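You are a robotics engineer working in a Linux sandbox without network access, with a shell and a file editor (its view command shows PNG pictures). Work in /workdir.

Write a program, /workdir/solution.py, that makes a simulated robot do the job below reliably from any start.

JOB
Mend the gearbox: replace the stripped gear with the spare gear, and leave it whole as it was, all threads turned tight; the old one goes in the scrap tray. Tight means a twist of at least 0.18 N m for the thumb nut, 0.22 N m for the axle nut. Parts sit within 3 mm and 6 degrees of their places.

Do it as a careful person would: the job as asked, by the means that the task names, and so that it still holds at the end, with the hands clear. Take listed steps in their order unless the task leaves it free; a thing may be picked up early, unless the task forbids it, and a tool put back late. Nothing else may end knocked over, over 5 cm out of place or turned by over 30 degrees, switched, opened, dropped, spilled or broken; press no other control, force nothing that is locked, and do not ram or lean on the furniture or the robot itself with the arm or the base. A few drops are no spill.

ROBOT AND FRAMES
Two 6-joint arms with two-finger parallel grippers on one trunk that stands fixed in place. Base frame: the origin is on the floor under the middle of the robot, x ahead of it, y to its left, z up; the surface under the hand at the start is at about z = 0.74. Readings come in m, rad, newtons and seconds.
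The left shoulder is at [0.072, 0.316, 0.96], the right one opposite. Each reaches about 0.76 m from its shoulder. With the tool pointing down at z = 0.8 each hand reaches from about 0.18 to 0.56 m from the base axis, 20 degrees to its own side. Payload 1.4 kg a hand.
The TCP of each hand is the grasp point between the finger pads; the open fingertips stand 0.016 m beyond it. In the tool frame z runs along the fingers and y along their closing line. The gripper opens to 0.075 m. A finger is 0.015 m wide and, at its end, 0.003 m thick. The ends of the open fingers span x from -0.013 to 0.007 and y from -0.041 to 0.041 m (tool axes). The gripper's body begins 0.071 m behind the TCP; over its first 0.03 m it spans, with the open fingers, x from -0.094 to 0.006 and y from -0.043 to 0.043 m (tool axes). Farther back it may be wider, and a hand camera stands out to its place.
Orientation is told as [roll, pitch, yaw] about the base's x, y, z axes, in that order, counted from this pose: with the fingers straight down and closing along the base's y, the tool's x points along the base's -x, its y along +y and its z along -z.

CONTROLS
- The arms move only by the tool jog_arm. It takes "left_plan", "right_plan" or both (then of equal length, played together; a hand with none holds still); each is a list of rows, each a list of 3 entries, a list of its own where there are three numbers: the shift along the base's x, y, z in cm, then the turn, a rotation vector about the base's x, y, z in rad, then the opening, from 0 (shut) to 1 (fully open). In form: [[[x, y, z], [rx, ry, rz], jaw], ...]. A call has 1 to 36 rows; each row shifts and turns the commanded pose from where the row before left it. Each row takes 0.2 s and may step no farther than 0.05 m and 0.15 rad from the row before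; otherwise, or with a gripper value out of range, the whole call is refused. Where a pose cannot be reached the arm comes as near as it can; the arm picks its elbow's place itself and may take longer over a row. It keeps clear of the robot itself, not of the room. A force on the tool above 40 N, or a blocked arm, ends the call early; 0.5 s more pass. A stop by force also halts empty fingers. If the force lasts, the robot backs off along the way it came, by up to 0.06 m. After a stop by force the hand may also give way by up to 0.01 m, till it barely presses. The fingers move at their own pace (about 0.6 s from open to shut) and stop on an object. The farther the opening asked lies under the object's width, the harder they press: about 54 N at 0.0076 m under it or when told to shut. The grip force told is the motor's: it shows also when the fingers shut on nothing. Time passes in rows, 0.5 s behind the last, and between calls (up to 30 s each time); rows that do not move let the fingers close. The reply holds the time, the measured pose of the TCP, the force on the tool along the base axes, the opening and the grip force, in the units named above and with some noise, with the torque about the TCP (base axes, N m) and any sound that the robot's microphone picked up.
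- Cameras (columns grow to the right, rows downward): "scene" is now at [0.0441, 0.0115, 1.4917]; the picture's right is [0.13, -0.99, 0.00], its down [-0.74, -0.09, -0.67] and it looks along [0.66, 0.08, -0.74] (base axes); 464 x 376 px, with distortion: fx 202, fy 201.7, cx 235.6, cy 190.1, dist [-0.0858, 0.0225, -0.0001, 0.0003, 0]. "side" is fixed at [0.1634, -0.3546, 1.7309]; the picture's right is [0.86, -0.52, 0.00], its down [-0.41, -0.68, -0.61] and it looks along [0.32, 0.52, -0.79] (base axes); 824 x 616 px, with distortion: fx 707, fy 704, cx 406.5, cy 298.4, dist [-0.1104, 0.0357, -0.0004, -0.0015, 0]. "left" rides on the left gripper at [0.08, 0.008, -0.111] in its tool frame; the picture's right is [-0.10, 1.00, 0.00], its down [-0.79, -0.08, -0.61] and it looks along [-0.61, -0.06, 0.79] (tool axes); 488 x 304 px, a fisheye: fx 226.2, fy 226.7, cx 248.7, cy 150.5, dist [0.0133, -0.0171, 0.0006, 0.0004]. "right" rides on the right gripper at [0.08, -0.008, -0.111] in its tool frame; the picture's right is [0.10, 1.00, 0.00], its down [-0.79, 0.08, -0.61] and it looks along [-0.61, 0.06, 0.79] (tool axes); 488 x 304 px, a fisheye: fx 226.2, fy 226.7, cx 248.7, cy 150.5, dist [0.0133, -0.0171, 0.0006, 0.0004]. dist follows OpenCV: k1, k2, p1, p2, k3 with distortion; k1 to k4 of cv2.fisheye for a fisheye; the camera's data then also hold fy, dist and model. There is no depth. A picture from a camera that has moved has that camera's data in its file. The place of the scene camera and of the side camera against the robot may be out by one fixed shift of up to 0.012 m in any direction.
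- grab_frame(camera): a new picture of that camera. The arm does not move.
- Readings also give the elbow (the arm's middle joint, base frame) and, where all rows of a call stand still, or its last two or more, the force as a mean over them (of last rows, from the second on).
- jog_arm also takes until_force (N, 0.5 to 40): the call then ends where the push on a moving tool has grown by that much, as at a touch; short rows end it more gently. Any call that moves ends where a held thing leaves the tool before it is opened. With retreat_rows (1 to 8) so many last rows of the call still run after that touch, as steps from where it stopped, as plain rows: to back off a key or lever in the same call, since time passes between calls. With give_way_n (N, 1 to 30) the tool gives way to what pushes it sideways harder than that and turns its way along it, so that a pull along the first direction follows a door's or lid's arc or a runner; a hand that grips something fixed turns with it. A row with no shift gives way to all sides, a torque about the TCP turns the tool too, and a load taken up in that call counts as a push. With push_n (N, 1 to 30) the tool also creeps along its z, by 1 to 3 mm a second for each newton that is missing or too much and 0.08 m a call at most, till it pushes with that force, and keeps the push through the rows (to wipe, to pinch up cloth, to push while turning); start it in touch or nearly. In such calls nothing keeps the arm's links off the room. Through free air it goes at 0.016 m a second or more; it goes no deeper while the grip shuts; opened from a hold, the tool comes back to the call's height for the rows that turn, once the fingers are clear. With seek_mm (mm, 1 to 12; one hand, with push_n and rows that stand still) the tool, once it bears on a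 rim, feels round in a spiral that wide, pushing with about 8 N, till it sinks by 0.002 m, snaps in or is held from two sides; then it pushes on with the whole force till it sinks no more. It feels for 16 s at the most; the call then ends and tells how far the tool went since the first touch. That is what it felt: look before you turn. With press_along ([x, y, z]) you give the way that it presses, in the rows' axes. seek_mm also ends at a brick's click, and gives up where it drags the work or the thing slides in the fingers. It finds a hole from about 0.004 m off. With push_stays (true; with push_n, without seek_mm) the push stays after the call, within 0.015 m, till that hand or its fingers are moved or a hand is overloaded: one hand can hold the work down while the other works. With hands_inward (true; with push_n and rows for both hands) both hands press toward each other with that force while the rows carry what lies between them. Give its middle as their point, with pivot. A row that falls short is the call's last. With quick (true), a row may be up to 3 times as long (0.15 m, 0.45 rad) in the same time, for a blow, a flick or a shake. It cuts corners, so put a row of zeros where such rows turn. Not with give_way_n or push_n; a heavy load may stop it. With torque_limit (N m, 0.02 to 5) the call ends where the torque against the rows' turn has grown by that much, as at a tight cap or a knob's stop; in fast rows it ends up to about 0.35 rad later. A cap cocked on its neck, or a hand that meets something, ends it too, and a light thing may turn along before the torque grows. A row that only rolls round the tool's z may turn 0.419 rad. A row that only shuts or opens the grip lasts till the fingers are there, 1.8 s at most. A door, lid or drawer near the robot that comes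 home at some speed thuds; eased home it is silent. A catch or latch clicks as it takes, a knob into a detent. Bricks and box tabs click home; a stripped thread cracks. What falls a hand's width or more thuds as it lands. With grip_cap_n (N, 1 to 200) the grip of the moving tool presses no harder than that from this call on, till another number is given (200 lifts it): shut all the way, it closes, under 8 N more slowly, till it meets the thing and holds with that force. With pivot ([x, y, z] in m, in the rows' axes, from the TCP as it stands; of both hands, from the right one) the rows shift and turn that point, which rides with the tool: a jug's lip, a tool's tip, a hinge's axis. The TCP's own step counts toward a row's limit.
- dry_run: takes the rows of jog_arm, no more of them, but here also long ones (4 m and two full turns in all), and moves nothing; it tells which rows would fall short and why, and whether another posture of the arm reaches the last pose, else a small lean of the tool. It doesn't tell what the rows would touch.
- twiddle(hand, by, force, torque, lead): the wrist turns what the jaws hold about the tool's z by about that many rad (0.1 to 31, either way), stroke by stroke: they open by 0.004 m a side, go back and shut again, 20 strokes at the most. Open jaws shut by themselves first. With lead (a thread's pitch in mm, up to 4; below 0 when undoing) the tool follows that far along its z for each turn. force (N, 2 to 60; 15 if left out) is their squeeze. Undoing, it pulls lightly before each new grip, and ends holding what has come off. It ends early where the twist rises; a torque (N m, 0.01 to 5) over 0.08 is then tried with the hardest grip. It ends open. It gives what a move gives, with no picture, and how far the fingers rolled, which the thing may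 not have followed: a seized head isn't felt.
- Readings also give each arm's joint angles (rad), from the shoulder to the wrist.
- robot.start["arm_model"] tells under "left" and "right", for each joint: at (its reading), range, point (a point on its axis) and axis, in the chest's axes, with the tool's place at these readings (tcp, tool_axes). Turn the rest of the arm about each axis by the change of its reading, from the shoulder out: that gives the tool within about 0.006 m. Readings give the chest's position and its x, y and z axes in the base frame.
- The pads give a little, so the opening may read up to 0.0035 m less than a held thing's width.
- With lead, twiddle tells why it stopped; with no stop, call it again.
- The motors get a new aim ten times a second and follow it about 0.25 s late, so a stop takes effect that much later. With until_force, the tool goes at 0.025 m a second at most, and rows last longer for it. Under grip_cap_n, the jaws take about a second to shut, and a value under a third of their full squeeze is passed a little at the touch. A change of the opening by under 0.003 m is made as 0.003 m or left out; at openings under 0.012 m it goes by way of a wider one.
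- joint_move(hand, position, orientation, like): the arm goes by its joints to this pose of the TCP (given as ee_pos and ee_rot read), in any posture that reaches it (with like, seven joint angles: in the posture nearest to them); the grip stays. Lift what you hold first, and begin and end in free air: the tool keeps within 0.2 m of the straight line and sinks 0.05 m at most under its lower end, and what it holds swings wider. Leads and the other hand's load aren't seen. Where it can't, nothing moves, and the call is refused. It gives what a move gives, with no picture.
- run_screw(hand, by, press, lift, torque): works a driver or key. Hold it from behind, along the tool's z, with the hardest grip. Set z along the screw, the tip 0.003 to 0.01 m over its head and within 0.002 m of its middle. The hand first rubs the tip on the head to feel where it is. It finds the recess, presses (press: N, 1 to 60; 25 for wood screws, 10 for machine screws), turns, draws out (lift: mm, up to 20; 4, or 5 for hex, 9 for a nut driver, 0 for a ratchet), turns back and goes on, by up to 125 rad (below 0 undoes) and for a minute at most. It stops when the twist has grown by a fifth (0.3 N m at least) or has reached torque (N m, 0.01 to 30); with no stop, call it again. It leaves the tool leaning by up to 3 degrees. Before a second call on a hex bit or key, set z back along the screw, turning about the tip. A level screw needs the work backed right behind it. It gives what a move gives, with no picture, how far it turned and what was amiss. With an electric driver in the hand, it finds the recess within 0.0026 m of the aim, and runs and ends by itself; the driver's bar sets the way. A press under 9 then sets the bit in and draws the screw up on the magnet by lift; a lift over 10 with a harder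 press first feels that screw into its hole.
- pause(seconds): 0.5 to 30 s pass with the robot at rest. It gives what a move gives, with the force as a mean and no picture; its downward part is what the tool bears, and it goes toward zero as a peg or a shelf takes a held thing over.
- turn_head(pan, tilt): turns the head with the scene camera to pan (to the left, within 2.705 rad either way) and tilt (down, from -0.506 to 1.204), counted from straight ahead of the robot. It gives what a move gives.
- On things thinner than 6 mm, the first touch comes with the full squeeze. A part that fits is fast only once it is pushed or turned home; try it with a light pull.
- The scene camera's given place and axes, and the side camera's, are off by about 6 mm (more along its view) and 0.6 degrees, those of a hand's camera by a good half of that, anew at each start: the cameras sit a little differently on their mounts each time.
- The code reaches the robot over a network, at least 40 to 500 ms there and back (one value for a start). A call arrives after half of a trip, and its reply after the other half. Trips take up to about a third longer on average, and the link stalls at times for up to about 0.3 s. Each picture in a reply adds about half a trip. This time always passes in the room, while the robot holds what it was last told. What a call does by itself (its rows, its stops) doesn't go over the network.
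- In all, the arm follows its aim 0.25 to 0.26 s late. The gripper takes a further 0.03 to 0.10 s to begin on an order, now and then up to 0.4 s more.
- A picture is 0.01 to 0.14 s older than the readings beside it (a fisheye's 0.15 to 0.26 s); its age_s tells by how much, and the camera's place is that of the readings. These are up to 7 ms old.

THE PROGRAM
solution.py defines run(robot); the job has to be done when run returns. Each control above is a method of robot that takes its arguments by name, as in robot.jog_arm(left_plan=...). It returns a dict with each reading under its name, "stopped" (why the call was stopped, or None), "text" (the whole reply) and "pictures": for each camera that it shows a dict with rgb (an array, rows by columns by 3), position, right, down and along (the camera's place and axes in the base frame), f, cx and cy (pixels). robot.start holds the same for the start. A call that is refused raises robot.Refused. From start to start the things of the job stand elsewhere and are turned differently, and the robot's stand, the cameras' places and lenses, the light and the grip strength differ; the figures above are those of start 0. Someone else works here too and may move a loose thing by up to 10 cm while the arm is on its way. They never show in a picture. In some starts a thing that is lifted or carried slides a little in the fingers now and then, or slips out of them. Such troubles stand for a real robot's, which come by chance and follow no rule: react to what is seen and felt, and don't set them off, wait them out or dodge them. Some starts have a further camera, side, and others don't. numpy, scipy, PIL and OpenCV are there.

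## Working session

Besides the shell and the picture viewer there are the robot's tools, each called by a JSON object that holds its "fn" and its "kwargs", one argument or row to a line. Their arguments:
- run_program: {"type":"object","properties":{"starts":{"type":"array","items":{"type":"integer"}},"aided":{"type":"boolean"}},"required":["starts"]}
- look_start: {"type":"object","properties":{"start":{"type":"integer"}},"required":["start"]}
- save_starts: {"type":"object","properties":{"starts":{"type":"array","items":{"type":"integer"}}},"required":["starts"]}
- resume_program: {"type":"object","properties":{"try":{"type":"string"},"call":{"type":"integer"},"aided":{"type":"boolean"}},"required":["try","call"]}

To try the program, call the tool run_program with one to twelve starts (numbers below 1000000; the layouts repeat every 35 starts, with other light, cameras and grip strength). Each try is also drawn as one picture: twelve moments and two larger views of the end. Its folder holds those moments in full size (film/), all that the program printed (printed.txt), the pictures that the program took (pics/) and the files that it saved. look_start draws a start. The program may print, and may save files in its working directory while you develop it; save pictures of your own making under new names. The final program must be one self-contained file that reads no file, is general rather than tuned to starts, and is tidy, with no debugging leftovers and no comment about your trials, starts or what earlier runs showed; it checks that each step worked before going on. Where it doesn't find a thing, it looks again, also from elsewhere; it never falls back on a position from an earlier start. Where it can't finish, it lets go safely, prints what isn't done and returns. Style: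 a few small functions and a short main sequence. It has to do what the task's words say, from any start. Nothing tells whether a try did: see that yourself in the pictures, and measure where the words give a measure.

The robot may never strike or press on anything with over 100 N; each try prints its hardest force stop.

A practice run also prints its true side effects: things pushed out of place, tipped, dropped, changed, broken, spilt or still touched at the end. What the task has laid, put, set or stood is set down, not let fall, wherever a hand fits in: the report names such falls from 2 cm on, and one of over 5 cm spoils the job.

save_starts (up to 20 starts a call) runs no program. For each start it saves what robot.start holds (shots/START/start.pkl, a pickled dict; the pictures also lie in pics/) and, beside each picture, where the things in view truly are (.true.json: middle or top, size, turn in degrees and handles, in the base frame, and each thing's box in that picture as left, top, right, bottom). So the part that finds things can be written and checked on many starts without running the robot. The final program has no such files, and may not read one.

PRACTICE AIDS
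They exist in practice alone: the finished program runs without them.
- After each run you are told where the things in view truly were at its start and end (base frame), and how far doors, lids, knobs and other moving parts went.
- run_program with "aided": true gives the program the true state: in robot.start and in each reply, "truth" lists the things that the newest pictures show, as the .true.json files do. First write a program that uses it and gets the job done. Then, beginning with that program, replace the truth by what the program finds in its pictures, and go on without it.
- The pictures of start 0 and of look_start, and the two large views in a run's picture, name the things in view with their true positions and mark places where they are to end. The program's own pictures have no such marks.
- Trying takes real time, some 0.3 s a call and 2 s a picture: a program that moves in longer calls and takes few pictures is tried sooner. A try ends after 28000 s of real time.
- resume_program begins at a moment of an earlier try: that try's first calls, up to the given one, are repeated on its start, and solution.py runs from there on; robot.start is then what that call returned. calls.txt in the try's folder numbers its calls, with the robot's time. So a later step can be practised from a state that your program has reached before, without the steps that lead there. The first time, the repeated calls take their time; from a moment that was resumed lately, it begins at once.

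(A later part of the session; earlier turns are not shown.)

```bash
cd /workdir; sed -n 1,420p src/job.py
```

```text
from bench import *


# ---------------------------------------------------------------- finding the things

class Lost(Failed):
    """A loose part is not to be found, or can't be gripped where it lies."""


def wake(bench, arm):
    """Raise the open hand and learn how its camera sits."""
    arm.resync()
    bench.move(arm, raised(arm.tool, 0.97 - arm.tool[2, 3]))
    for y, yaw in ((0.2, -0.9), (0.12, -1.4), (0.3, -0.3)):
        bench.move(arm, hand_pose([0.28, y * arm.sign, 0.97], yaw * arm.sign))
        if arm.calibrate() > SEEN:
            return
    raise Failed(f'the {arm.side} camera does not show the fingers')


def gearbox_poses(bench, view):
    """Where the gearbox may stand: under something like its axle nut, turned so that its bridge lies on red."""
    nut, bridge = bench.parts['axle nut'], bench.parts['bridge']
    level = np.array([0, 0, nut.seat[2, 3]])
    end = apply(bridge.seat, np.array([[x, y, 0.01] for x in (-0.015, 0.015) for y in np.linspace(-0.09, -0.03, 7)]))
    for _, T in likely_poses(view, nut, np.array([0.5, view.T[1, 3], TABLE_Z]) + level, 0.25, [], ANY):
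        poses = [upright(T[:3, 3] - level, yaw) for yaw in np.radians(np.arange(0, 360, 3))]
        red = [view.likeness[view.pixels(view.project(apply(G, end)))][:, RED].mean() for G in poses]
        yield poses[np.argmax(ndimage.gaussian_filter1d(red, 2, mode='wrap'))]


def find_gearbox(bench):
    arm, whole = bench.left, [part for part in bench.parts.values() if part.name not in ('spare gear', 'tray')]
    for y in (0.26, 0.1, 0.34):
        bench.travel(arm, hand_pose([0.41, y, 0.99], 0, 0.35))
        view = arm.view()
        for T in list(gearbox_poses(bench, view)):
            bench.mounted, arm.error = whole, np.zeros(6)
            for part in whole:
                part.T = T @ part.seat
            bench.fit(view, arm, None, ADRIFT, WIDE)
            if (bench.gearbox_found() or 0) > SEEN:
                return
        bench.mounted, arm.error = [], np.zeros(6)
        for part in whole:
            part.T = None
    raise Failed('the gearbox was not found')


def square_up(bench):
    """Look at the gearbox from several places, and set its pose so that the hand's way between them agrees."""
    arm, seen, read = bench.left, [], []
    for offset in ([-0.04, -0.05, 0.2], [-0.04, 0.05, 0.2], [-0.04, -0.05, 0.2], [-0.04, -0.16, 0.2]):
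        bench.travel(arm, hand_pose(bench.frame.T[:3, 3] + offset, 0, 0.15))
        view = arm.view()
        bench.fit(view, arm, None, ADRIFT, WIDE)
        for part in (bench.parts['wheel'], bench.parts['axle nut']):
            examine(view, part, [part.T], bench.standing(part), ON_SEAT)
        bench.fit(view, arm)
        if (bench.gearbox_found() or 0) > SEEN:
            seen.append(apply(inv(bench.frame.T), arm.tool[:3, 3])[:2] @ [1, 1j])
            read.append(arm.reading[:2, 3] @ [1, 1j])
        if len(seen) > 1:
            yaw = np.angle(np.vdot(np.array(seen) - np.mean(seen), np.array(read) - np.mean(read)))
            origin = np.mean(read) - np.mean(seen) * np.exp(1j * yaw)
            change = upright([origin.real, origin.imag, TABLE_Z], yaw) @ inv(bench.frame.T)
            arm.correct(change @ arm.tool)
            for part in bench.mounted:
                part.T = change @ part.T
    if len(seen) < 3:
        raise Failed('the gearbox could not be measured')


def views_of_table(bench):
    """Pictures of the table from the head and, from more and more places, from the left hand."""
    yield bench.overview()
    if not bench.held:
        bench.left.opening = OPEN
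        for x, y, yaw in ((-0.02, 0, 0), (0.03, -0.08, 1.5), (-0.12, -0.15, -0.5), (-0.18, -0.1, 0), (-0.15, 0.05, 0.8),
                          (0.03, 0.08, -1.5), (-0.17, 0.08, -1.6)):
            bench.travel(bench.left, hand_pose(bench.frame.T[:3, 3] + [x, y, 0.22], yaw, 0.15))
            yield bench.look(bench.left)
            yield bench.overview()
    for pan in (0.4, -0.4, 0.0):
        bench.robot.turn_head(pan=pan, tilt=1.0)
        yield bench.overview()


def upright_poses(bench, part):
    """Poses in which a loose thing may stand on the table: the last one known, then what ever more pictures suggest."""
    if part.T is not None and not part.upset:
        yield part.T
    part.T = None
    for view in views_of_table(bench):
        for score, T in likely_poses(view, part, np.array([0.5, 0.18, TABLE_Z]), 0.52, bench.standing()):
            if score > 0.35:
                part.upset = False
                yield T
                part.T = None


def vantages(bench, part, p):
    """Arms and poses from which a part at p can be seen closely."""
    heights = height_map(bench.standing(), 0.012)
    for arm, lean, off in product(bench.arms, (0.15, -0.3, 0.6, 0.85), (0.7, -0.7, 1.5, -1.5, 0)):
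        tool = hand_pose(p, arm.chain.bearing(p) + off, lean) @ pose([0, 0, -0.045 - part.height / 2])
        tool = raised(tool, lift_needed(heights, tool, OPEN) + 0.012)
        if bench.has_room(arm, tool, OPEN, heights, False):
            yield arm, tool


def inspect(bench, part, p):
    """Look closely at a place from two sides; whether the part lies there, and if so note how."""
    part.T, views = None, []
    for arm, tool in list(islice(vantages(bench, part, p), 2)):
        arm.opening = OPEN
        bench.travel(arm, tool)
        views.append(bench.look(arm))
    T = find_lie(views, part, p, bench.standing())
    if T is not None and part.reversible and T[2, 2] < 0:
        T = T @ pose([0, 0, part.height], rotation([0, np.pi, 0]))
    part.upset = T is None or T[2, 2] < 0.97 or T[2, 3] > TABLE_Z + 0.006
    part.T = T if part.upset else upright([*T[:2, 3], TABLE_Z], yaw_of(T))
    return T is not None


def stray_poses(bench, part):
    """Poses of a part that may lie in any way: where it was last known, then where most pictures have its colour."""
    if part.T is not None and inspect(bench, part, apply(part.T, part.middle)):
        yield part.T
    part.T = None
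    votes = [(p, 1 if view.fisheye else 0.2) for view in views_of_table(bench)
             for p in stray_places(view, part, bench.standing()) if 0.17 < p[0] < 0.72]
    for _ in range(8):
        if votes:
            best = max(votes, key=lambda vote: sum(weight for p, weight in votes if norm(p - vote[0]) < 0.03))[0]
            votes = [vote for vote in votes if norm(vote[0] - best) > 0.04]
            if inspect(bench, part, best):
                yield part.T


def sight(bench, arm, part, reach=NEAR):
    """Whether a picture from where the hand is shows the loose thing, where it was thought to be or near there."""
    view, guess = bench.look(arm), part.T
    error, slack = arm.error, TRACKED if arm is bench.left else ADRIFT
    near_by = [] if part.upset else likely_poses(view, part, guess[:3, 3], 0.12, bench.standing(part))
    for part.T in [guess] + [T for _, T in near_by]:
        arm.error = error
        bench.fit(view, arm, part, slack, reach)
        find_turn(view, part, bench.standing(part))
        arm.error = error
        bench.fit(view, arm, part, slack)
        if part.found > SEEN - 0.1 * part.upset and part.shown > 15:
            return True
    arm.error, part.T = error, guess
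    return False


# ---------------------------------------------------------------- taking from the table

Grasp = namedtuple('Grasp', 'arm tool width opening as_wished')
LEANS = np.radians([-37, 47])  # as far as the hand can lean near the table


def grasp_yaw(bench, arm, lean, part, T, heights, easily=True):
    """The handiest yaw, if any, for gripping a part that stands at T in the way it has to be held on its seat."""
    bearing, period = arm.chain.bearing(T[:3, 3]), part.period or 0.25
    first = wrapped(yaw_of(T) + bench.hand_yaw(part) - yaw_of(bench.seat(part)) - bearing, period)
    for off in sorted(first + period * np.arange(-8, 9), key=abs):
        tool = grasp_pose(part, T[:3, 3], bearing + off, lean)
        if abs(off) < 2 and bench.has_room(arm, tool, part.opening, heights, easily):
            return bearing + off


def ways_round(bench, part):
    """Cost, arm, tool pose and width of the grips on a part that lies in any way; the cheap ones can set it upright."""
    axis = part.T[:3, 1 if part.is_long else 2]
    yaws, leans = np.arctan2(axis[1], axis[0]) + np.arange(24) * np.pi / 12, np.r_[np.linspace(*LEANS, 10), 0.9]
    for (rank, (z, width, angle)), arm, yaw, lean in product(enumerate(part.waists), bench.arms, yaws, leans):
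        tool = hand_pose(apply(part.T, np.array([0, 0, z])), yaw, lean) @ pose(-PAD)
        off = abs(wrapped(yaw - arm.chain.bearing(tool[:3, 3])))
        askew = np.arcsin(min(1, abs(tool[:3, 1] @ axis)))
        if off < 2 and abs(askew - angle) < 0.3:
            upright_at = lean_of(inv(part.T) @ tool)
            tilt_left = abs(upright_at - np.clip(upright_at, *LEANS)) + 2 * askew
            awkward = 0.2 * abs(lean) + 0.1 * abs(upright_at) + 0.05 * off + 0.2 * rank + 0.3 * (arm is bench.right)
            yield tilt_left + awkward, arm, tool, width


def makeshift(bench, part):
    """The best grasp that a part allows as it lies, or None."""
    choices = sorted(ways_round(bench, part), key=lambda way: way[0])
    for margin, easily in ((0.006, True), (0.004, False)):
        heights = np.maximum(height_map(bench.standing(part), margin), height_map([part], 0.004))
        for _, arm, tool, width in choices:
            opening, waist = min(width + 0.018, OPEN), apply(tool, PAD)
            tool = raised(tool, lift_needed(heights, tool, opening))
            if (apply(tool, hand_points(opening))[:, 2].min() < waist[2] - 0.002
                    and bench.has_room(arm, tool, opening, heights, easily)):
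                return Grasp(arm, tool, width, opening, False)


def choose_grasp(bench, part, arm, lean):
    """The grasp with this arm and lean if the part can be had so, else a makeshift."""
    yaw = None if part.upset else grasp_yaw(bench, arm, lean, part, part.T, height_map(bench.standing(part), 0.006))
    if yaw is None:
        return makeshift(bench, part)
    return Grasp(arm, grasp_pose(part, part.T[:3, 3], yaw, lean), part.width, part.opening, True)


def hover_over(bench, part, arm, lean):
    """Stand a hand over a loose part and see it there; the grasp for it, or None."""
    for _ in range(3):
        grasp, guess = choose_grasp(bench, part, arm, lean), part.T
        if grasp is None:
            return None
        grasp.arm.opening, top = grasp.opening, apply(guess, part.hull)[:, 2].max()
        bench.travel(grasp.arm, raised(grasp.tool, max(0.035, top + 0.028 - grasp.tool[2, 3])))
        if not sight(bench, grasp.arm, part):
            return None
        shift, turn = np.split(difference(part.T, guess), 2)
        if norm(shift) < 0.006 and (part.upset or norm(turn) < 0.15):
            follow = pose(shift) if part.upset else part.T @ inv(guess)
            return grasp._replace(tool=follow @ grasp.tool)


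def locate(bench, part, arm, lean):
    """Find a loose part and stand a hand over it; return how that hand is to take it."""
    bench.loosen(part)
    for search in (stray_poses, upright_poses) if part.upset else (upright_poses, stray_poses):
        for part.T in search(bench, part):
            grasp = hover_over(bench, part, arm, lean)
            if grasp:
                return grasp
    part.T, part.upset = None, True
    raise Lost(f'the {part.name} is nowhere to be had')


def come_to(bench, arm, goal):
    bench.move(arm, goal, speed=0.006)
    bench.trim(arm, goal, 0.0015)
    if arm.tool[2, 3] > goal[2, 3] + 0.006:
        bench.barred.append(goal)
        bench.move(arm, raised(arm.tool, 0.02), speed=0.01)
        raise Failed('something is in the way of the fingers')


def take(bench, arm, part, width):
    opening = arm.opening
    arm.grip(0, grip_cap_n=200)
    if abs(arm.width - width) > 0.006:
        bench.barred.append(arm.tool)
        arm.grip(opening)
        raise Failed(f'the fingers missed the {part.name}')
    bench.hold(arm, part)


def fetch(bench, part, arm, lean):
    """Take a loose part with this arm and lean, first setting it upright or elsewhere if it can't be had so."""
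    for _ in range(6):
        grasp = locate(bench, part, arm, lean)
        part.upset = True
        come_to(bench, grasp.arm, grasp.tool)
        take(bench, grasp.arm, part, grasp.width)
        bench.move(grasp.arm, raised(grasp.arm.tool, 0.025), speed=0.01)
        if grasp.as_wished:
            return
        bench.check_hold(grasp.arm)
        park(bench, arm, lean)
    raise Failed(f'the {part.name} could not be gripped as needed')


# ---------------------------------------------------------------- setting down

def stance(part, in_hand):
    """The pose in which a hand at yaw 0 leaves its part at the table's origin, as upright as the hand can lean."""
    T = hand_pose(np.zeros(3), 0, np.clip(lean_of(inv(in_hand)), *LEANS)) @ in_hand
    T[:3, 3] -= [*apply(T, part.middle)[:2], apply(T, part.points)[:, 2].min() - TABLE_Z]
    return raised(T, max(0, lift_needed(height_map([], 0), T @ inv(in_hand), part.opening) - 0.003))


def is_upright(T):
    return T[2, 2] > 0.985


def spots_near(near, handing_over):
    """Places on the table, the nearest first; the strip that both arms reach is kept for a hand-over."""
    end, start = (0.09, 0.04) if handing_over else (0.62, 0.16)
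    spots = [np.array([x, y, 0]) for x in np.arange(0.28, 0.55, 0.02) for y in np.arange(-0.16, end, 0.02)]
    return sorted(spots, key=lambda p: norm((p - near)[:2]) + 2 * max(0, start - p[1]) + 2 * max(0, 0.32 - p[0]))


def free_spot(bench, part, in_hand, arm, near, next_arm, next_lean):
    """A pose on the table in which a part can be left by this arm, and taken again with the next arm and lean."""
    stood, spots = stance(part, in_hand), spots_near(near, bench.right in (arm, next_arm))
    others, reserved = bench.standing(part) + bench.taken, list(bench.reserved.values())
    for things, margin in ((others + reserved, 0.028), (others + reserved, 0.014), (others, 0.014)):
        wide, close = height_map(things, margin), height_map(things, margin / 2)
        for p, off in product(spots, (0, 0.5, -0.5, 1, -1, 1.5, -1.5)):
            T = upright(p, arm.chain.bearing(p) + off) @ stood
            X, tool = apply(T, part.hull), T @ inv(in_hand)
            if (X[:, 0].min() > 0.245 and X[:, 1].max() < bench.frame.T[1, 3] + 0.25
                    and wide[cells(X)].max() < TABLE_Z + 0.001 and bench.has_room(arm, tool, part.opening, close)):
                leaning_back = hand_pose(tool[:3, 3] + [0, 0, 0.01], yaw_of(tool), LEANS[int(lean_of(tool) < 0)])
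                if (grasp_yaw(bench, next_arm, next_lean, part, upright([*T[:2, 3], TABLE_Z], yaw_of(T)), close) is not None
                        if is_upright(T) else bench.has_room(arm, leaning_back, part.opening, close)):
                    return T
    raise Failed(f'there is no free spot for the {part.name}')


def reserve_spot(bench, part):
    seat = bench.seat(part)
    in_hand = inv(grasp_pose(part, seat[:3, 3], bench.hand_yaw(part), part.lean)) @ seat
    spot = free_spot(bench, part, in_hand, bench.left, seat[:3, 3] + [0, 0.15, 0], bench.left, part.lean)
    bench.reserved[part] = part.stand_in(spot)


def set_down(bench, T):
    """From just above, lower the held part to the pose T and leave it there; False if something is in the way."""
    arm, part = bench.holder, bench.held
    for depth in (0.004, 0.009, 0.014):
        goal = raised(T, -depth) @ inv(bench.in_hand)
        bench.move(arm, goal, speed=0.006)
        if arm.tool[2, 3] > goal[2, 3] + 0.002:
            break
    stands = arm.tool @ bench.in_hand
    if stands[2, 3] > T[2, 3] + 0.008:
        bench.move(arm, raised(arm.tool, 0.03), speed=0.01)
        return False
    part.upset = not is_upright(T)
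    part.T = stands if part.upset else upright([*stands[:2, 3], TABLE_Z], yaw_of(stands))
    bench.let_go(arm)
    return True


def park(bench, next_arm, next_lean):
    """Leave the held part on a spot that is seen to be bare, for that arm to take again with that lean."""
    arm, part = bench.holder, bench.held
    near = bench.reserved.pop(part, part).T[:3, 3]
    for attempt in range(4):
        T = free_spot(bench, part, bench.in_hand, arm, near, next_arm, next_lean)
        bench.travel(arm, raised(T, 0.04) @ inv(bench.in_hand))
        view = bench.check_hold(arm)
        if (attempt == 3 or is_bare(view, apply(T, part.hull), bench.standing() + [part])) and set_down(bench, T):
            bench.parked += [part] * (not part.upset)
            return bench.rest(arm) if arm is not next_arm else None
        bench.taken.append(part.stand_in(T))
    raise Failed(f'something is in the way of the {part.name}')


# ---------------------------------------------------------------- off and on the gearbox

# where to aim, try after try: steps along and across the hand, and in turn
TRIES = [(0, 0, 0), (0, 0, 0), (0, 0, 1), (0, 0, -1), (1, 0, 0), (-1, 0, 0), (0, 1, 0), (0, -1, 0),
         (0, 0, 2.5), (0, 0, -2.5), (0, 0, 5), (2, 0, 0), (-2, 0, 0), (1, 1, 2), (-1, -1, -2), (1, -1, 4), (-1, 1, -4),
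         (0, 0, 2.5), (0, 0, -2.5), (0, 0, 5), (0, 2, 0), (0, -2, 0), (3, 0, 0), (-3, 0, 0)]


def plan_hold(bench, part):
    """Choose the hand's lean at a part's seat and, for a nut, the widest span of yaws through which it can turn so.

    At the least of a nut's leans the wrist stands right over it, and the arm's long links keep still."""
    top = bench.seat(part)[:3, 3] + [0, 0, part.run]
    sweep = yaw_of(bench.frame.T) + np.radians(np.arange(part.sweep[0], part.sweep[1] + 1, 5))
    yaws, leans = (sweep, [10, 15, 20, 25]) if part.pitch else (np.array([bench.hand_yaw(part)]), [0, 10, 20])
    for easily, lean in product((True, False), np.radians(leans)):
        spans, count = ndimage.label([bench.left.shortfall(grasp_pose(part, top, yaw, lean), easily) < 0.005
                                      for yaw in yaws])
        span = max((yaws[spans == k + 1] for k in range(count)), key=len, default=[])
        if len(span) > len(yaws) / 2:
            part.lean, part.span = lean, (span[0], span[-1])
            return
    raise Failed(f'the {part.name} is out of reach')


def overlook(bench):
    """Put the open left hand where its camera shows the whole gearbox."""
    bench.left.opening = OPEN
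    bench.travel(bench.left, hand_pose(bench.frame.T[:3, 3] + [-0.04, -0.04, 0.2], 0, 0.15))


def height_on_pin(bench, part):
    """How far above its seat a part is on its pin, as the left hand sees it from where it is; None if it isn't on."""
    bench.loosen(part)
    known, seat = part.T, bench.seat(part)
    part.T = seat = seat if known is None or part.is_long else upright(seat[:3, 3], yaw_of(known))
    guesses = [raised(seat, height) for height in np.arange(0, part.clear - part.seat[2, 3], 0.005)]
    if examine(bench.look(bench.left), part, guesses, bench.standing(part), ON_PIN):
        return (part.T - seat)[2, 3]
    part.T = known


def is_on_pin(bench, part):
    if part in bench.parked or any(np.array_equal(p.seat, part.seat) for p in bench.mounted):
        return part in bench.mounted
    if part.T is not None and norm((part.T - bench.seat(part))[:2, 3]) > 0.1:
        return False
    overlook(bench)
    return height_on_pin(bench, part) is not None


def is_seated(bench, part):
    height = height_on_pin(bench, part)
    return height is not None and height < 0.0025


def approach(bench, part, yaw):
    """Bring the open left hand round a part that is on its pin."""
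    arm = bench.left
    arm.opening, goal = part.opening, grasp_pose(part, part.T[:3, 3], yaw, part.lean)
    bench.travel(arm, raised(goal, 0.025))
    bench.look(arm)
    come_to(bench, arm, goal)


def lift_off(bench):
    """Draw the held part up till it is clear of what it sat on."""
    arm, part = bench.left, bench.held
    top = TABLE_Z + part.clear + 0.006
    goal = raised(arm.tool, max(0.002, top - apply(arm.tool, arm.point)[2]))
```

```bash
cd /workdir; sed -n 420,800p src/job.py
```

```text
    goal = raised(arm.tool, max(0.002, top - apply(arm.tool, arm.point)[2]))
    for extra in (0, 0.008, 0.016):
        bench.move(arm, raised(goal, extra), speed=0.008)
        if apply(arm.tool, arm.point)[2] > top - 0.004:
            return
    raise Failed(f'the {part.name} does not come off')


def seat_for_held(bench, hand_yaw, turn):
    """The held part's pose on its seat: in mesh but for turn, and such that the hand comes nearest to this yaw."""
    part, seat = bench.held, bench.seat(bench.held)
    if part.mesh:
        driver, bearing = bench.parts[part.mesh[0]], bench.left.chain.bearing(seat[:3, 3])
        turn += part.mesh[1] * wrapped(yaw_of(driver.T) - yaw_of(bench.seat(driver)), driver.period)
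        hand_yaw = bearing + np.clip(wrapped(hand_yaw - bearing), -1.47, 1.47)
    rest = wrapped(hand_yaw - turn - yaw_of(seat @ inv(bench.in_hand)))
    return seat @ upright(yaw=turn + rest - (wrapped(rest, part.period) if part.period and not part.pitch else 0))


def pecks(bench, hand_yaw):
    """Lower the held part down its pin as far as it goes, and yield its height; then lift, look and aim anew."""
    arm, part, seat = bench.left, bench.held, seat_for_held(bench, hand_yaw, 0)
    height = lambda: (arm.tool @ bench.in_hand - seat)[2, 3]
    aim = lambda h: raised(seat, h) @ inv(bench.in_hand)
    level, taught = part.clear - part.seat[2, 3] + 0.004, bench.taught.get(part)
    bench.travel(arm, aim(level + 0.012))
    bench.check_hold(arm, taught)
    for x, y, turn in TRIES:
        offset = pose(rotation([0, 0, hand_yaw]) @ [0.0009 * x, 0.0009 * y, 0])
        seat = offset @ seat_for_held(bench, hand_yaw, turn * (part.period / 10 if part.mesh else 0.005))
        bench.move(arm, aim(level), speed=0.005)
        bench.check_hold(arm, taught)
        bench.trim(arm, aim(height()), 0.0006)
        target = height()
        while part.run + 0.001 < height() < target + 0.004:
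            target = max(height() - 0.014, part.run - 0.004)
            bench.move(arm, aim(target), speed=0.004)
        yield height()
        level = level if part.pitch else height() + 0.004
        bench.move(arm, aim(level + 0.004), speed=0.005)
    raise Failed(f'the {part.name} does not go on')


def slide_on(bench, part):
    """Put the held part down on its seat."""
    next(height for height in pecks(bench, bench.hand_yaw(part)) if height < 0.004)
    part.T = bench.left.tool @ bench.in_hand
    bench.let_go(bench.left)


# ---------------------------------------------------------------- nuts

TIGHT = 0.44  # N m as read, with the wrist's friction


def arc(T, centre, angle):
    """The poses, row by row, in which a hand at T turns about an upright axis."""
    return [twist(np.r_[0, 0, 0, 0, 0, a], centre) @ T for a in np.linspace(0, angle, int(abs(angle) / 0.115) + 2)[1:]]


def stroke(bench, part, angle, press=0.0, **options):
    """Shut on a nut and turn it, with the command lower by press; whether the turn ran to its end."""
    arm = bench.left
    arm.opening = 0
    arm.queue([arm.aim] * 2)
    ran_free = arm.follow(arm.joints(arc(raised(arm.tool, -press), part.T[:3, 3], angle)), grip_cap_n=200, **options)
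    bench.check_grip(arm)
    if arm.width < part.width - 0.008:
        raise Failed(f'the {part.name} is not on its stud')
    return ran_free


def comes_away(arm):
    """Pull lightly on the gripped nut; whether it is off its thread."""
    start = arm.tool
    for pull in (0.016, 0.024, 0.032):
        arm.go(raised(start, pull), speed=0.012)
        if arm.tool[2, 3] > start[2, 3] + 0.009:
            return True
        if arm.force[2] < -6:
            return False
    arm.go(start, speed=0.012)
    return False


def swing_back(bench, part, yaw, bias):
    """Open and go round the nut to this yaw, aiming off by bias; return how to aim off next time."""
    arm, centre = bench.left, part.T[:3, 3]
    goal, bearing = grasp_pose(part, centre, yaw, part.lean), arm.chain.bearing(centre)
    angle = wrapped(yaw - bearing) - wrapped(yaw_of(arm.tool) - bearing)
    arm.resync()
    arm.opening = part.opening
    arm.queue([arm.aim] * 2)
    poses = arc(grasp_pose(part, centre, yaw - angle, part.lean), centre, angle)
    if not arm.follow(arm.joints([pose(bias * (i + 1) / len(poses)) @ T for i, T in enumerate(poses)])):
        raise Failed(f'the hand was stopped at the {part.name}: {arm.stopped}')
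    bench.look(arm)
    miss = (goal - arm.tool)[:3, 3]
    bench.trim(arm, goal, 0.002, 0.003)
    return np.clip(bias + 0.7 * miss, -0.008, 0.008)


def unscrew(bench, part):
    """Undo a nut stroke by stroke, with a light pull after the last ones, and end holding it."""
    arm, bias, (first, last) = bench.left, np.zeros(3), part.span
    approach(bench, part, first)
    bench.loosen(part)
    top, step = bench.seat(part)[2, 3] + part.run, part.pitch * (last - first) / (2 * np.pi)
    for _ in range(int(1.6 * part.run / step)):
        in_hand = inv(arm.tool) @ part.T
        part.T = raised(part.T, min(step, top - part.T[2, 3]))
        if stroke(bench, part, last - first) and part.T[2, 3] > top - 0.001 and comes_away(arm):
            part.T = arm.tool @ in_hand
            return bench.hold(arm, part)
        bias = swing_back(bench, part, first, bias)
    raise Failed(f'the {part.name} does not come off its thread')


def start_thread(bench, part):
    """Set the held nut on its stud and turn it till it stands a light pull; return how far it still has to go."""
    last, first = part.span
    angle = min(first - last, 2.4)
    for _ in pecks(bench, first):
        part.T = raised(bench.seat(part), part.run)
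        stroke(bench, part, -angle, 0.002, torque_limit=0.5)
        if not comes_away(bench.left):
            bench.release()
            return part.run - part.pitch * angle / (2 * np.pi)


def tighten(arm, part, room):
    """Grip a nut and turn it on in small steps, through room at most; whether its twist grew to TIGHT."""
    arm.grip(0, grip_cap_n=200)
    start, torques = arm.reading, [0.0]
    for angle in np.arange(0.07, min(room, 0.9), 0.05):
        arm.play([twist(np.r_[0, 0, 0, 0, 0, -angle], part.T[:3, 3]) @ start] * 2)
        torques.append(arm.torque[2])
        if min(torques[-2:]) > TIGHT:
            return True
        if arm.stopped or angle > 0.2 and max(torques) < 0.2:
            break
    return False


def screw_on(bench, part):
    """Start the held nut on its thread, run it down and turn it tight."""
    arm, (last, first) = bench.left, part.span
    to_go, limit, span = start_thread(bench, part), 0.25, first - last
    bias = swing_back(bench, part, first, np.zeros(3))
    while to_go > -part.run / 2:
        start = arm.tool
        ran_free = stroke(bench, part, -span, 0.002, torque_limit=limit if to_go < 0.002 else 0.5)
        turned = span / 2 - wrapped(yaw_of(arm.tool) - yaw_of(start) + span / 2)
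        to_go -= part.pitch * max(turned, 0.3) / (2 * np.pi)
        part.T = raised(bench.seat(part), max(to_go, 0))
        bias = swing_back(bench, part, first, bias)
        if not ran_free:
            if tighten(arm, part, span):
                return bench.let_go(arm)
            limit = min(limit + 0.05, 0.45)
            swing_back(bench, part, first, np.zeros(3))
    raise Failed(f'the {part.name} does not get tight')


# ---------------------------------------------------------------- the steps of the job

ORDER = ['spare gear', 'output gear', 'bridge', 'far thumb nut', 'near thumb nut', 'wheel', 'spacer', 'axle nut']
TRAY_FLOOR = 0.004


def survey(bench):
    """Wake both arms, find the gearbox, the spare gear and the tray, and plan the holds and the parking."""
    parts = bench.parts
    for arm in (bench.right, bench.left):
        wake(bench, arm)
    find_gearbox(bench)
    square_up(bench)
    parts['output gear'].T = upright(parts['output gear'].T[:3, 3], yaw_of(parts['wheel'].T))
    bench.travel(bench.left, hand_pose([0.26, bench.frame.T[1, 3] + 0.1, 0.97], 0))
    for name in ('tray', 'spare gear'):
        parts[name].T = next(upright_poses(bench, parts[name]), None)
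    for name in ORDER + ['stripped gear']:
        plan_hold(bench, parts[name])
    for name in ('wheel', 'bridge', 'output gear'):
        reserve_spot(bench, parts[name])


def take_off(bench, part):
    """Take a part off the gearbox and end holding it."""
    if part.pitch:
        unscrew(bench, part)
    else:
        approach(bench, part, bench.hand_yaw(part))
        bench.taught[part] = bench.left.error
        take(bench, bench.left, part, part.width)
    lift_off(bench)


def get(bench, part):
    """Have a part in the left hand, from wherever it is."""
    if is_on_pin(bench, part):
        take_off(bench, part)
    else:
        fetch(bench, part, bench.left, part.lean)


def put_aside(bench, part):
    """Park a part; one that is off the gearbox but can't be had is left for later."""
    try:
        get(bench, part)
        park(bench, bench.left, part.lean)
    except Lost as trouble:
        print(f'For now, {trouble}.')


def way_into_tray(bench, part, T):
    """Arm, yaw and lean with which a part can be stood at T."""
    heights = height_map(bench.standing(part, bench.parts['tray']), 0.006)
    for easily, leans, arm in product((True, False), ((0, 30, 42), (52,)), bench.arms):
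        for lean in np.radians(leans):
            yaw = grasp_yaw(bench, arm, lean, part, T, heights, easily)
            if yaw is not None:
                return arm, yaw, lean
    raise Failed('the scrap tray is out of reach')


def put_in_tray(bench, part):
    """Stand a part in the tray, with a new grip if need be; False if the tray is not where it was thought."""
    tray = bench.parts['tray']
    for _ in range(3):
        guess = raised(tray.T, TRAY_FLOOR)
        arm, yaw, lean = way_into_tray(bench, part, guess)
        if bench.holder is not arm or abs(lean_of(inv(bench.in_hand)) - lean) > 0.2:
            if bench.held:
                park(bench, arm, lean)
            fetch(bench, part, arm, lean)
        turn = yaw - yaw_of(inv(bench.in_hand))
        bench.travel(arm, raised(upright(guess[:3, 3], turn), 0.045) @ inv(bench.in_hand))
        bench.check_hold(arm)
        if not sight(bench, arm, tray, WIDE):
            return False
        if norm((tray.T - guess)[:2, 3]) < 0.012 and set_down(bench, raised(upright(tray.T[:3, 3], turn), TRAY_FLOOR)):
            return True
    return False


def is_in_tray(bench, part):
    """Whether the head's camera, with the hands out of its way, shows the part in the tray."""
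    tray = bench.parts['tray']
    withdraw(bench)
    places = stray_places(bench.overview(), part, bench.standing(part))
    return tray.T is not None and any(norm(p[:2] - tray.T[:2, 3]) < 0.055 for p in places)


def scrap(bench, part):
    """Get the stripped gear into the tray, from wherever it is."""
    tray = bench.parts['tray']
    if is_on_pin(bench, part):
        take_off(bench, part)
    elif is_in_tray(bench, part):
        return
    for tray.T in upright_poses(bench, tray):
        if put_in_tray(bench, part):
            break
    if not is_in_tray(bench, part):
        raise Failed(f'the {part.name} is not in the tray')


def note_turn(bench, part):
    overlook(bench)
    if not examine(bench.look(bench.left), part, [part.T], bench.standing(part), ON_SEAT):
        raise Failed(f'the teeth of the {part.name} do not show')


def put_on(bench, part):
    """Fetch a part, put it on its seat, a nut turned tight, and see that it sits there."""
    get(bench, part)
    (screw_on if part.pitch else slide_on)(bench, part)
    if not is_seated(bench, part):
        overlook(bench)
        if not is_seated(bench, part):
            raise Failed(f'the {part.name} is not on its seat')
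    part.T = upright(bench.seat(part)[:3, 3], yaw_of(bench.seat(part) if part.is_long else part.T))
    bench.mounted.append(part)


def free_hands(bench):
    """Park what is held, to be looked at closely when it is next needed, and open a hand that is shut."""
    for arm in bench.arms:
        arm.resync()
        if arm is bench.holder:
            part = bench.held
            if norm((apply(arm.tool, arm.point) - bench.seat(part)[:3, 3])[:2]) < 0.01:
                lift_off(bench)
            park(bench, arm, part.lean)
            part.upset = True
        if arm.opening == 0:
            arm.grip(np.clip(arm.width + 0.015, 0.04, OPEN))


def withdraw(bench):
    """Take both hands away from the work, empty."""
    free_hands(bench)
    for arm in sorted(bench.arms, key=lambda arm: -arm.tool[2, 3]):
        bench.rest(arm)


def give_up_hold(bench):
    """Lower the held part till it bears on something, and let it go there."""
    arm = bench.holder
    arm.go(raised(arm.tool, TABLE_Z - apply(arm.tool, arm.point)[2]), speed=0.005, until_force=10)
    bench.let_go(arm)


def insist(bench, step, *parts):
    """Do a step, beginning it anew a few times if something goes wrong; whether it got done."""
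    for attempt in range(6):
        try:
            if attempt:
                free_hands(bench)
            step(bench, *parts)
            return True
        except (Failed, bench.robot.Refused) as trouble:
            print(f'Trouble: {trouble}.')
    return False


# ---------------------------------------------------------------- the job

def take_apart(bench, parts):
    """Take these parts off, the last first, and gather any that got away; whether they are all off."""
    for part in reversed(parts):
        if part not in bench.parked and not insist(bench, put_aside, part):
            return False
        for stray in (bench.parts[name] for name in ORDER[1:]):
            if stray not in bench.mounted + bench.parked + [part]:
                insist(bench, put_aside, stray)
    return True


def build_up(bench, parts):
    return all(part in bench.mounted or insist(bench, put_on, part) for part in parts)


def mend(bench):
    """Replace the gear; whether the old one is in the tray."""
    parts, old = [bench.parts[name] for name in ORDER], bench.parts['stripped gear']
    if not (insist(bench, survey) and take_apart(bench, parts[1:])):
        return False
    scrapped = insist(bench, scrap, old)
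    if old not in bench.mounted and insist(bench, note_turn, bench.parts['pinion']):
        if not build_up(bench, parts) and bench.parts['wheel'] in bench.mounted and take_apart(bench, parts[-3:]):
            build_up(bench, parts)
    return scrapped or insist(bench, scrap, old)


def finish(bench, scrapped):
    """Leave the hands empty and clear, and tell what is not done."""
    if not insist(bench, withdraw) and bench.held and insist(bench, give_up_hold):
        insist(bench, withdraw)
    for name in ORDER:
        if bench.parts[name] not in bench.mounted:
            print(f'Not done: the {name} is not in its place.')
    if not scrapped:
        print('Not done: the stripped gear is not in the scrap tray.')


def run(robot):
    bench = Bench(robot)
    finish(bench, mend(bench))
```

```bash
cd /workdir; cat dev.py tmp/harness_full.py summ.py build.py seg.sh
```

```text
"""development helpers: logging, checkpoints"""
import sys,pickle,os,time
sys.path.insert(0,'/workdir/src')
import numpy as np
np.set_printoptions(precision=1,suppress=True,linewidth=220)
TRUE={'wheel':'drive wheel','near thumb nut':'thumb nut','far thumb nut':'thumb nut','bridge':'bearing bridge','tray':'scrap tray'}
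class Logged:
    def __init__(s,robot,n=0): s.r=robot;s.start=robot.start;s.Refused=robot.Refused;s.log=[];s.n=n;s.views=[];s.truth=None;s.last=None
    def __getattr__(s,name):
        if name.startswith('__'): raise AttributeError(name)
        def f(**k):
            r=getattr(s.r,name)(**k);s.n+=1;s.log.append(pickle.dumps((s.n,name,k,{a:b for a,b in r.items() if a!='pictures'})))
            if r.get('pictures'): s.pic=list(r['pictures'].values())[0]
            if 'time_s' in r and 'left_ee_pos' in r: s.last=r
            if r.get('truth'): s.truth=r['truth']
            return r
        return f
def extra(r):
    return ' | '.join(l for l in r['text'].split('\n') if not l.startswith(('left_','right_','chest','head','time_s','left joints allow','right joints allow')))
def attach(b,robot): b.robot=b.left.robot=b.right.robot=robot
def save(b,tag=''):
    r=b.robot;attach(b,None);pickle.dump((b,r.n),open(f'state_{r.n}.pkl','wb'));attach(b,r);print('checkpoint',tag,r.n)
def load(robot,path):
    b,n=pickle.load(open('/workdir/runs/'+path,'rb'));attach(b,Logged(robot,n))
    import parts
    for k,p in parts.make_parts().items():
        o=b.parts[k].__dict__
        o.update({a:v for a,v in p.__dict__.items() if a not in('T','slack','shown','found','lean','span')})
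    if 'left_ee_pos' in robot.start: b.left.read(robot.start);b.right.read(robot.start)
    return b
def packed(pic):
    import cv2
    return dict(pic,rgb=cv2.imencode('.jpg',pic['rgb'][...,::-1],[cv2.IMWRITE_JPEG_QUALITY,95,cv2.IMWRITE_JPEG_SAMPLING_FACTOR,cv2.IMWRITE_JPEG_SAMPLING_FACTOR_444])[1])
def record(b,arm,view,tag=''):
    b.robot.views.append(dict(n=b.robot.n,tag=tag,pic=packed(b.robot.pic),T=view.T,tool=arm.tool,side=arm.side,mount=arm.mount,width=arm.width,poses={k:p.T for k,p in b.parts.items()},
        mounted=[p.name for p in b.mounted],held=b.held and b.held.name,found={k:(p.shown,p.found) for k,p in b.parts.items()},truth=b.robot.truth))
def truth(b,name):
    return [(np.array(t.get('centre',t.get('top')))*1e3,t.get('yaw'),t.get('tilt')) for t in (b.robot.truth or []) if t['name']==TRUE.get(name,name)]
def dump(b): pickle.dump((b.robot.log,b.robot.views),open('log.pkl','wb'))
def trace(b):
    """print and record every fit and every move"""
    import bench,arm as A
    def short(b,arm):
        s=''
        if b.held:
            T=arm.tool@b.in_hand;d=A.difference(T,b.seat(b.held))*1e3
            s=' off %s'%d if A.norm(d[:2])<15 else ' at %s'%(T[:3,3]*1e3)
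        else: s=' tcp %s yaw %.0f'%((arm.tool[:3,3]-(b.frame.T[:3,3] if b.frame.T is not None else 0))*1e3,np.degrees(A.yaw_of(arm.tool)))
        return s
    if getattr(bench.Bench,'traced',0): return
    bench.Bench.traced=1
    fit0,move0,nudge0,grip0=bench.Bench.fit,bench.Bench.move,A.Arm.nudge,A.Arm.grip
    head=lambda:'%d t%.0f'%(b.robot.n,b.robot.last['time_s'] if b.robot.last else 0)
    def fit(s,view,arm,part=None,*a,**k):
        fit0(s,view,arm,part,*a,**k)
        if s.robot.views and s.robot.views[-1]['n']==s.robot.n: s.robot.views.pop()
        record(s,arm,view,s.held.name if s.held else part.name if part else '')
        g=s.gearbox_found() if arm is s.left else None
        print(head(),' fit',arm.side[0],'err',arm.error*1e3,'box %s'%(g and round(g,2)),*['%s %d/%.2f'%(p.name,p.shown,p.found) for p in(part,s.held) if p],
              ('hand %s %s'%(s.in_hand[:3,3]*1e3,s.in_hand[:2,2]*1e3)+short(s,arm) if s.held else ''),(part.T[:2,3]*1e3,round(np.degrees(A.yaw_of(part.T)))) if part else '',truth(s,(part or s.held).name) if part or s.held else '')
    def move(s,arm,*p,**k):
        try: move0(s,arm,*p,**k)
        finally: print(head(),' move',arm.side[0],short(s,arm),'miss',(arm.tool[:3,3]-p[-1][:3,3])*1e3,'F',arm.force,'w %.1f'%(arm.width*1e3),extra(s.robot.last)[:150])
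    def nudge(arm,sh): nudge0(arm,sh);print(head(),' nudge',sh[:2]*1e3,short(b,arm))
    def grip(arm,o,**k): grip0(arm,o,**k);print(head(),' grip %.0f w %.1f'%(o*1e3,arm.width*1e3),short(b,arm),extra(b.robot.last)[:150])
    bench.Bench.fit,bench.Bench.move,A.Arm.nudge,A.Arm.grip=fit,move,nudge,grip
def steps(b,job):
    """print and checkpoint around the job's steps"""
    import arm as A
    if getattr(job,'wrapped_steps',0): return
    job.wrapped_steps=1
    def wrap(name,keep=False):
        f=getattr(job,name)
        def g(*a,**k):
            print('>>',name,*[x.name for x in a if hasattr(x,'name')],flush=True)
            r=f(*a,**k)
            if keep:
                save(b,name+' '+' '.join(x.name for x in a if hasattr(x,'name')));print('   real time',time.strftime('%H:%M:%S'),*[(x.name,x.T is not None and x.T[:3,3]*1e3,truth(b,x.name)) for x in a if hasattr(x,'name')])
            elif name in('sight','height_on_pin','tighten','stroke_span'): print('<<',name,r,a[-2].torque if name=='tighten' and 0 else '')
            return r
        setattr(job,name,g)
    for n in('survey','put_aside','scrap','put_on'): wrap(n,True)
    for n in('find_gearbox','square_up','fetch','park','lower_onto','sight','height_on_pin','tighten','free_hands','set_down','lift_off'): wrap(n)
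    s0,c0,h0=job.stroke,A.Arm.calibrate,job.check_hold
    def stroke(arm,part,*a,**k):
        z=arm.tool[2,3];r=s0(arm,part,*a,**k)
        print(b.robot.n,' stroke yaw %.0f rise %.1f h %.1f'%(np.degrees(A.yaw_of(arm.tool)),(arm.tool[2,3]-z)*1e3,(part.T-b.seat(part))[2,3]*1e3),'nut',(A.inv(arm.tool)@part.T)[:3,3]*1e3,'F',arm.force,'Mz %.2f w %.1f'%(arm.torque[2],arm.width*1e3),extra(b.robot.last)[:70],[(float(t[0][2]),t[1]) for t in truth(b,part.name) if A.norm(t[0][:2]/1e3-part.T[:2,3])<.02]);return r
    def calibrate(arm):
        r=c0(arm);print(b.robot.n,' calibrate',arm.side,round(r,2),A.difference(arm.mount,A.MOUNTS[arm.side])*1e3);return r
    def check_hold(bench,arm,*a):
        h0(bench,arm,*a);p=b.held;T=arm.tool@b.in_hand
        print('   hold',p.name,'%d/%.2f'%(p.shown,p.found),b.in_hand[:3,3]*1e3,b.in_hand[:2,2]*1e3,'at',T[:3,3]*1e3,round(np.degrees(A.yaw_of(T))),truth(b,p.name))
    w0,k0=job.comes_away,job.has_its_colour
    def comes_away(arm):
        z=arm.tool[2,3];r=w0(arm);print(b.robot.n,' pull',r,'rise %.1f'%((arm.tool[2,3]-z)*1e3),arm.force);return r
    def has_its_colour(view,part):
        body=part.solids[0];uv=view.project(A.apply(part.T,A.spaced(body.outline*.7,body.z[1],.002)));f=view.is_free(uv)
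        print('   colour',f.sum(),view.likeness[view.pixels(uv[f])][:,body.material].mean().round(2));return k0(view,part)
    job.comes_away,job.has_its_colour=comes_away,has_its_colour
    job.stroke,A.Arm.calibrate,job.check_hold=stroke,calibrate,check_hold
import sys;sys.path.insert(0,'/workdir')
from dev import *
import job
from job import *
def run(robot):
    out,sys.stdout=sys.stdout,open('trace.txt','w',buffering=1)
    b=Bench(Logged(robot));trace(b);steps(b,job)
    try:
        job.mend(b)
    finally:
        dump(b);sys.stdout=out
        for l in open('trace.txt'):
            if l.startswith(('Trouble','Not done')): print(l[:110].strip())
"""summ.py run -> troubles, pecks and durations of each start"""
import sys,glob,re,os
for d in sorted(glob.glob(f'/workdir/runs/{sys.argv[1]}*')):
    f=d+'/trace.txt' if os.path.exists(d+'/trace.txt') else d+'/printed.txt'
    n=t=t0=0;out=[];pecks=None;ft=0
    for l in open(f):
        m=re.match(r'(\d+) t(\d+)',l)
        if m: n,t=int(m[1]),int(m[2])
        if l.startswith('>> lower_onto'): pecks=-1
        elif pecks is not None and ' fit l' in l and ' off ' in l: pecks+=1
        if l.startswith('<< tighten False'): ft+=1
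        if l.startswith('Trouble'): out.append(f'\n    !! {n} {l.strip()[9:130]}\n   ')
        if l.startswith('checkpoint'):
            w=l.split();out.append('%s:%ds%s%s'%(''.join(x[:3] for x in w[2:-1]) or 'survey',t-t0,'' if pecks is None else '/p%d'%pecks,'/f%d'%ft if ft else ''));t0=t;pecks=None;ft=0
    print(os.path.basename(d),*out)
"""joins the modules in src/ into one file: python3 build.py [target]"""
import sys,re
out='''"""Mends the gearbox: takes it apart down to the stripped gear, scraps that, and builds it up again with the spare."""
'''
for n in('vis','parts','arm','bench','job'):
    s=open(f'/workdir/src/{n}.py').read()
    out+=re.sub(r'^from (vis|parts|arm|bench) import \*\n','',s,flags=re.M)
open(sys.argv[1] if len(sys.argv)>1 else '/workdir/solution.py','w').write(out)
print(len(out.split('\n')),'lines')
#!/bin/bash
# seg.sh run from to [width]
awk -v a=$2 -v b=$3 '{ if ($1 ~ /^[0-9]+$/) n=$1+0; if (n>=a && n<=b) print }' $(ls runs/$1*/trace.txt runs/$1*/printed.txt 2>/dev/null | tail -1) | sed -e 's/array(//g; s/np.float64//g; s/stops so far: [0-9]*//; s/  */ /g; s/\[ /[/g' | cut -c1-${4:-210}
```

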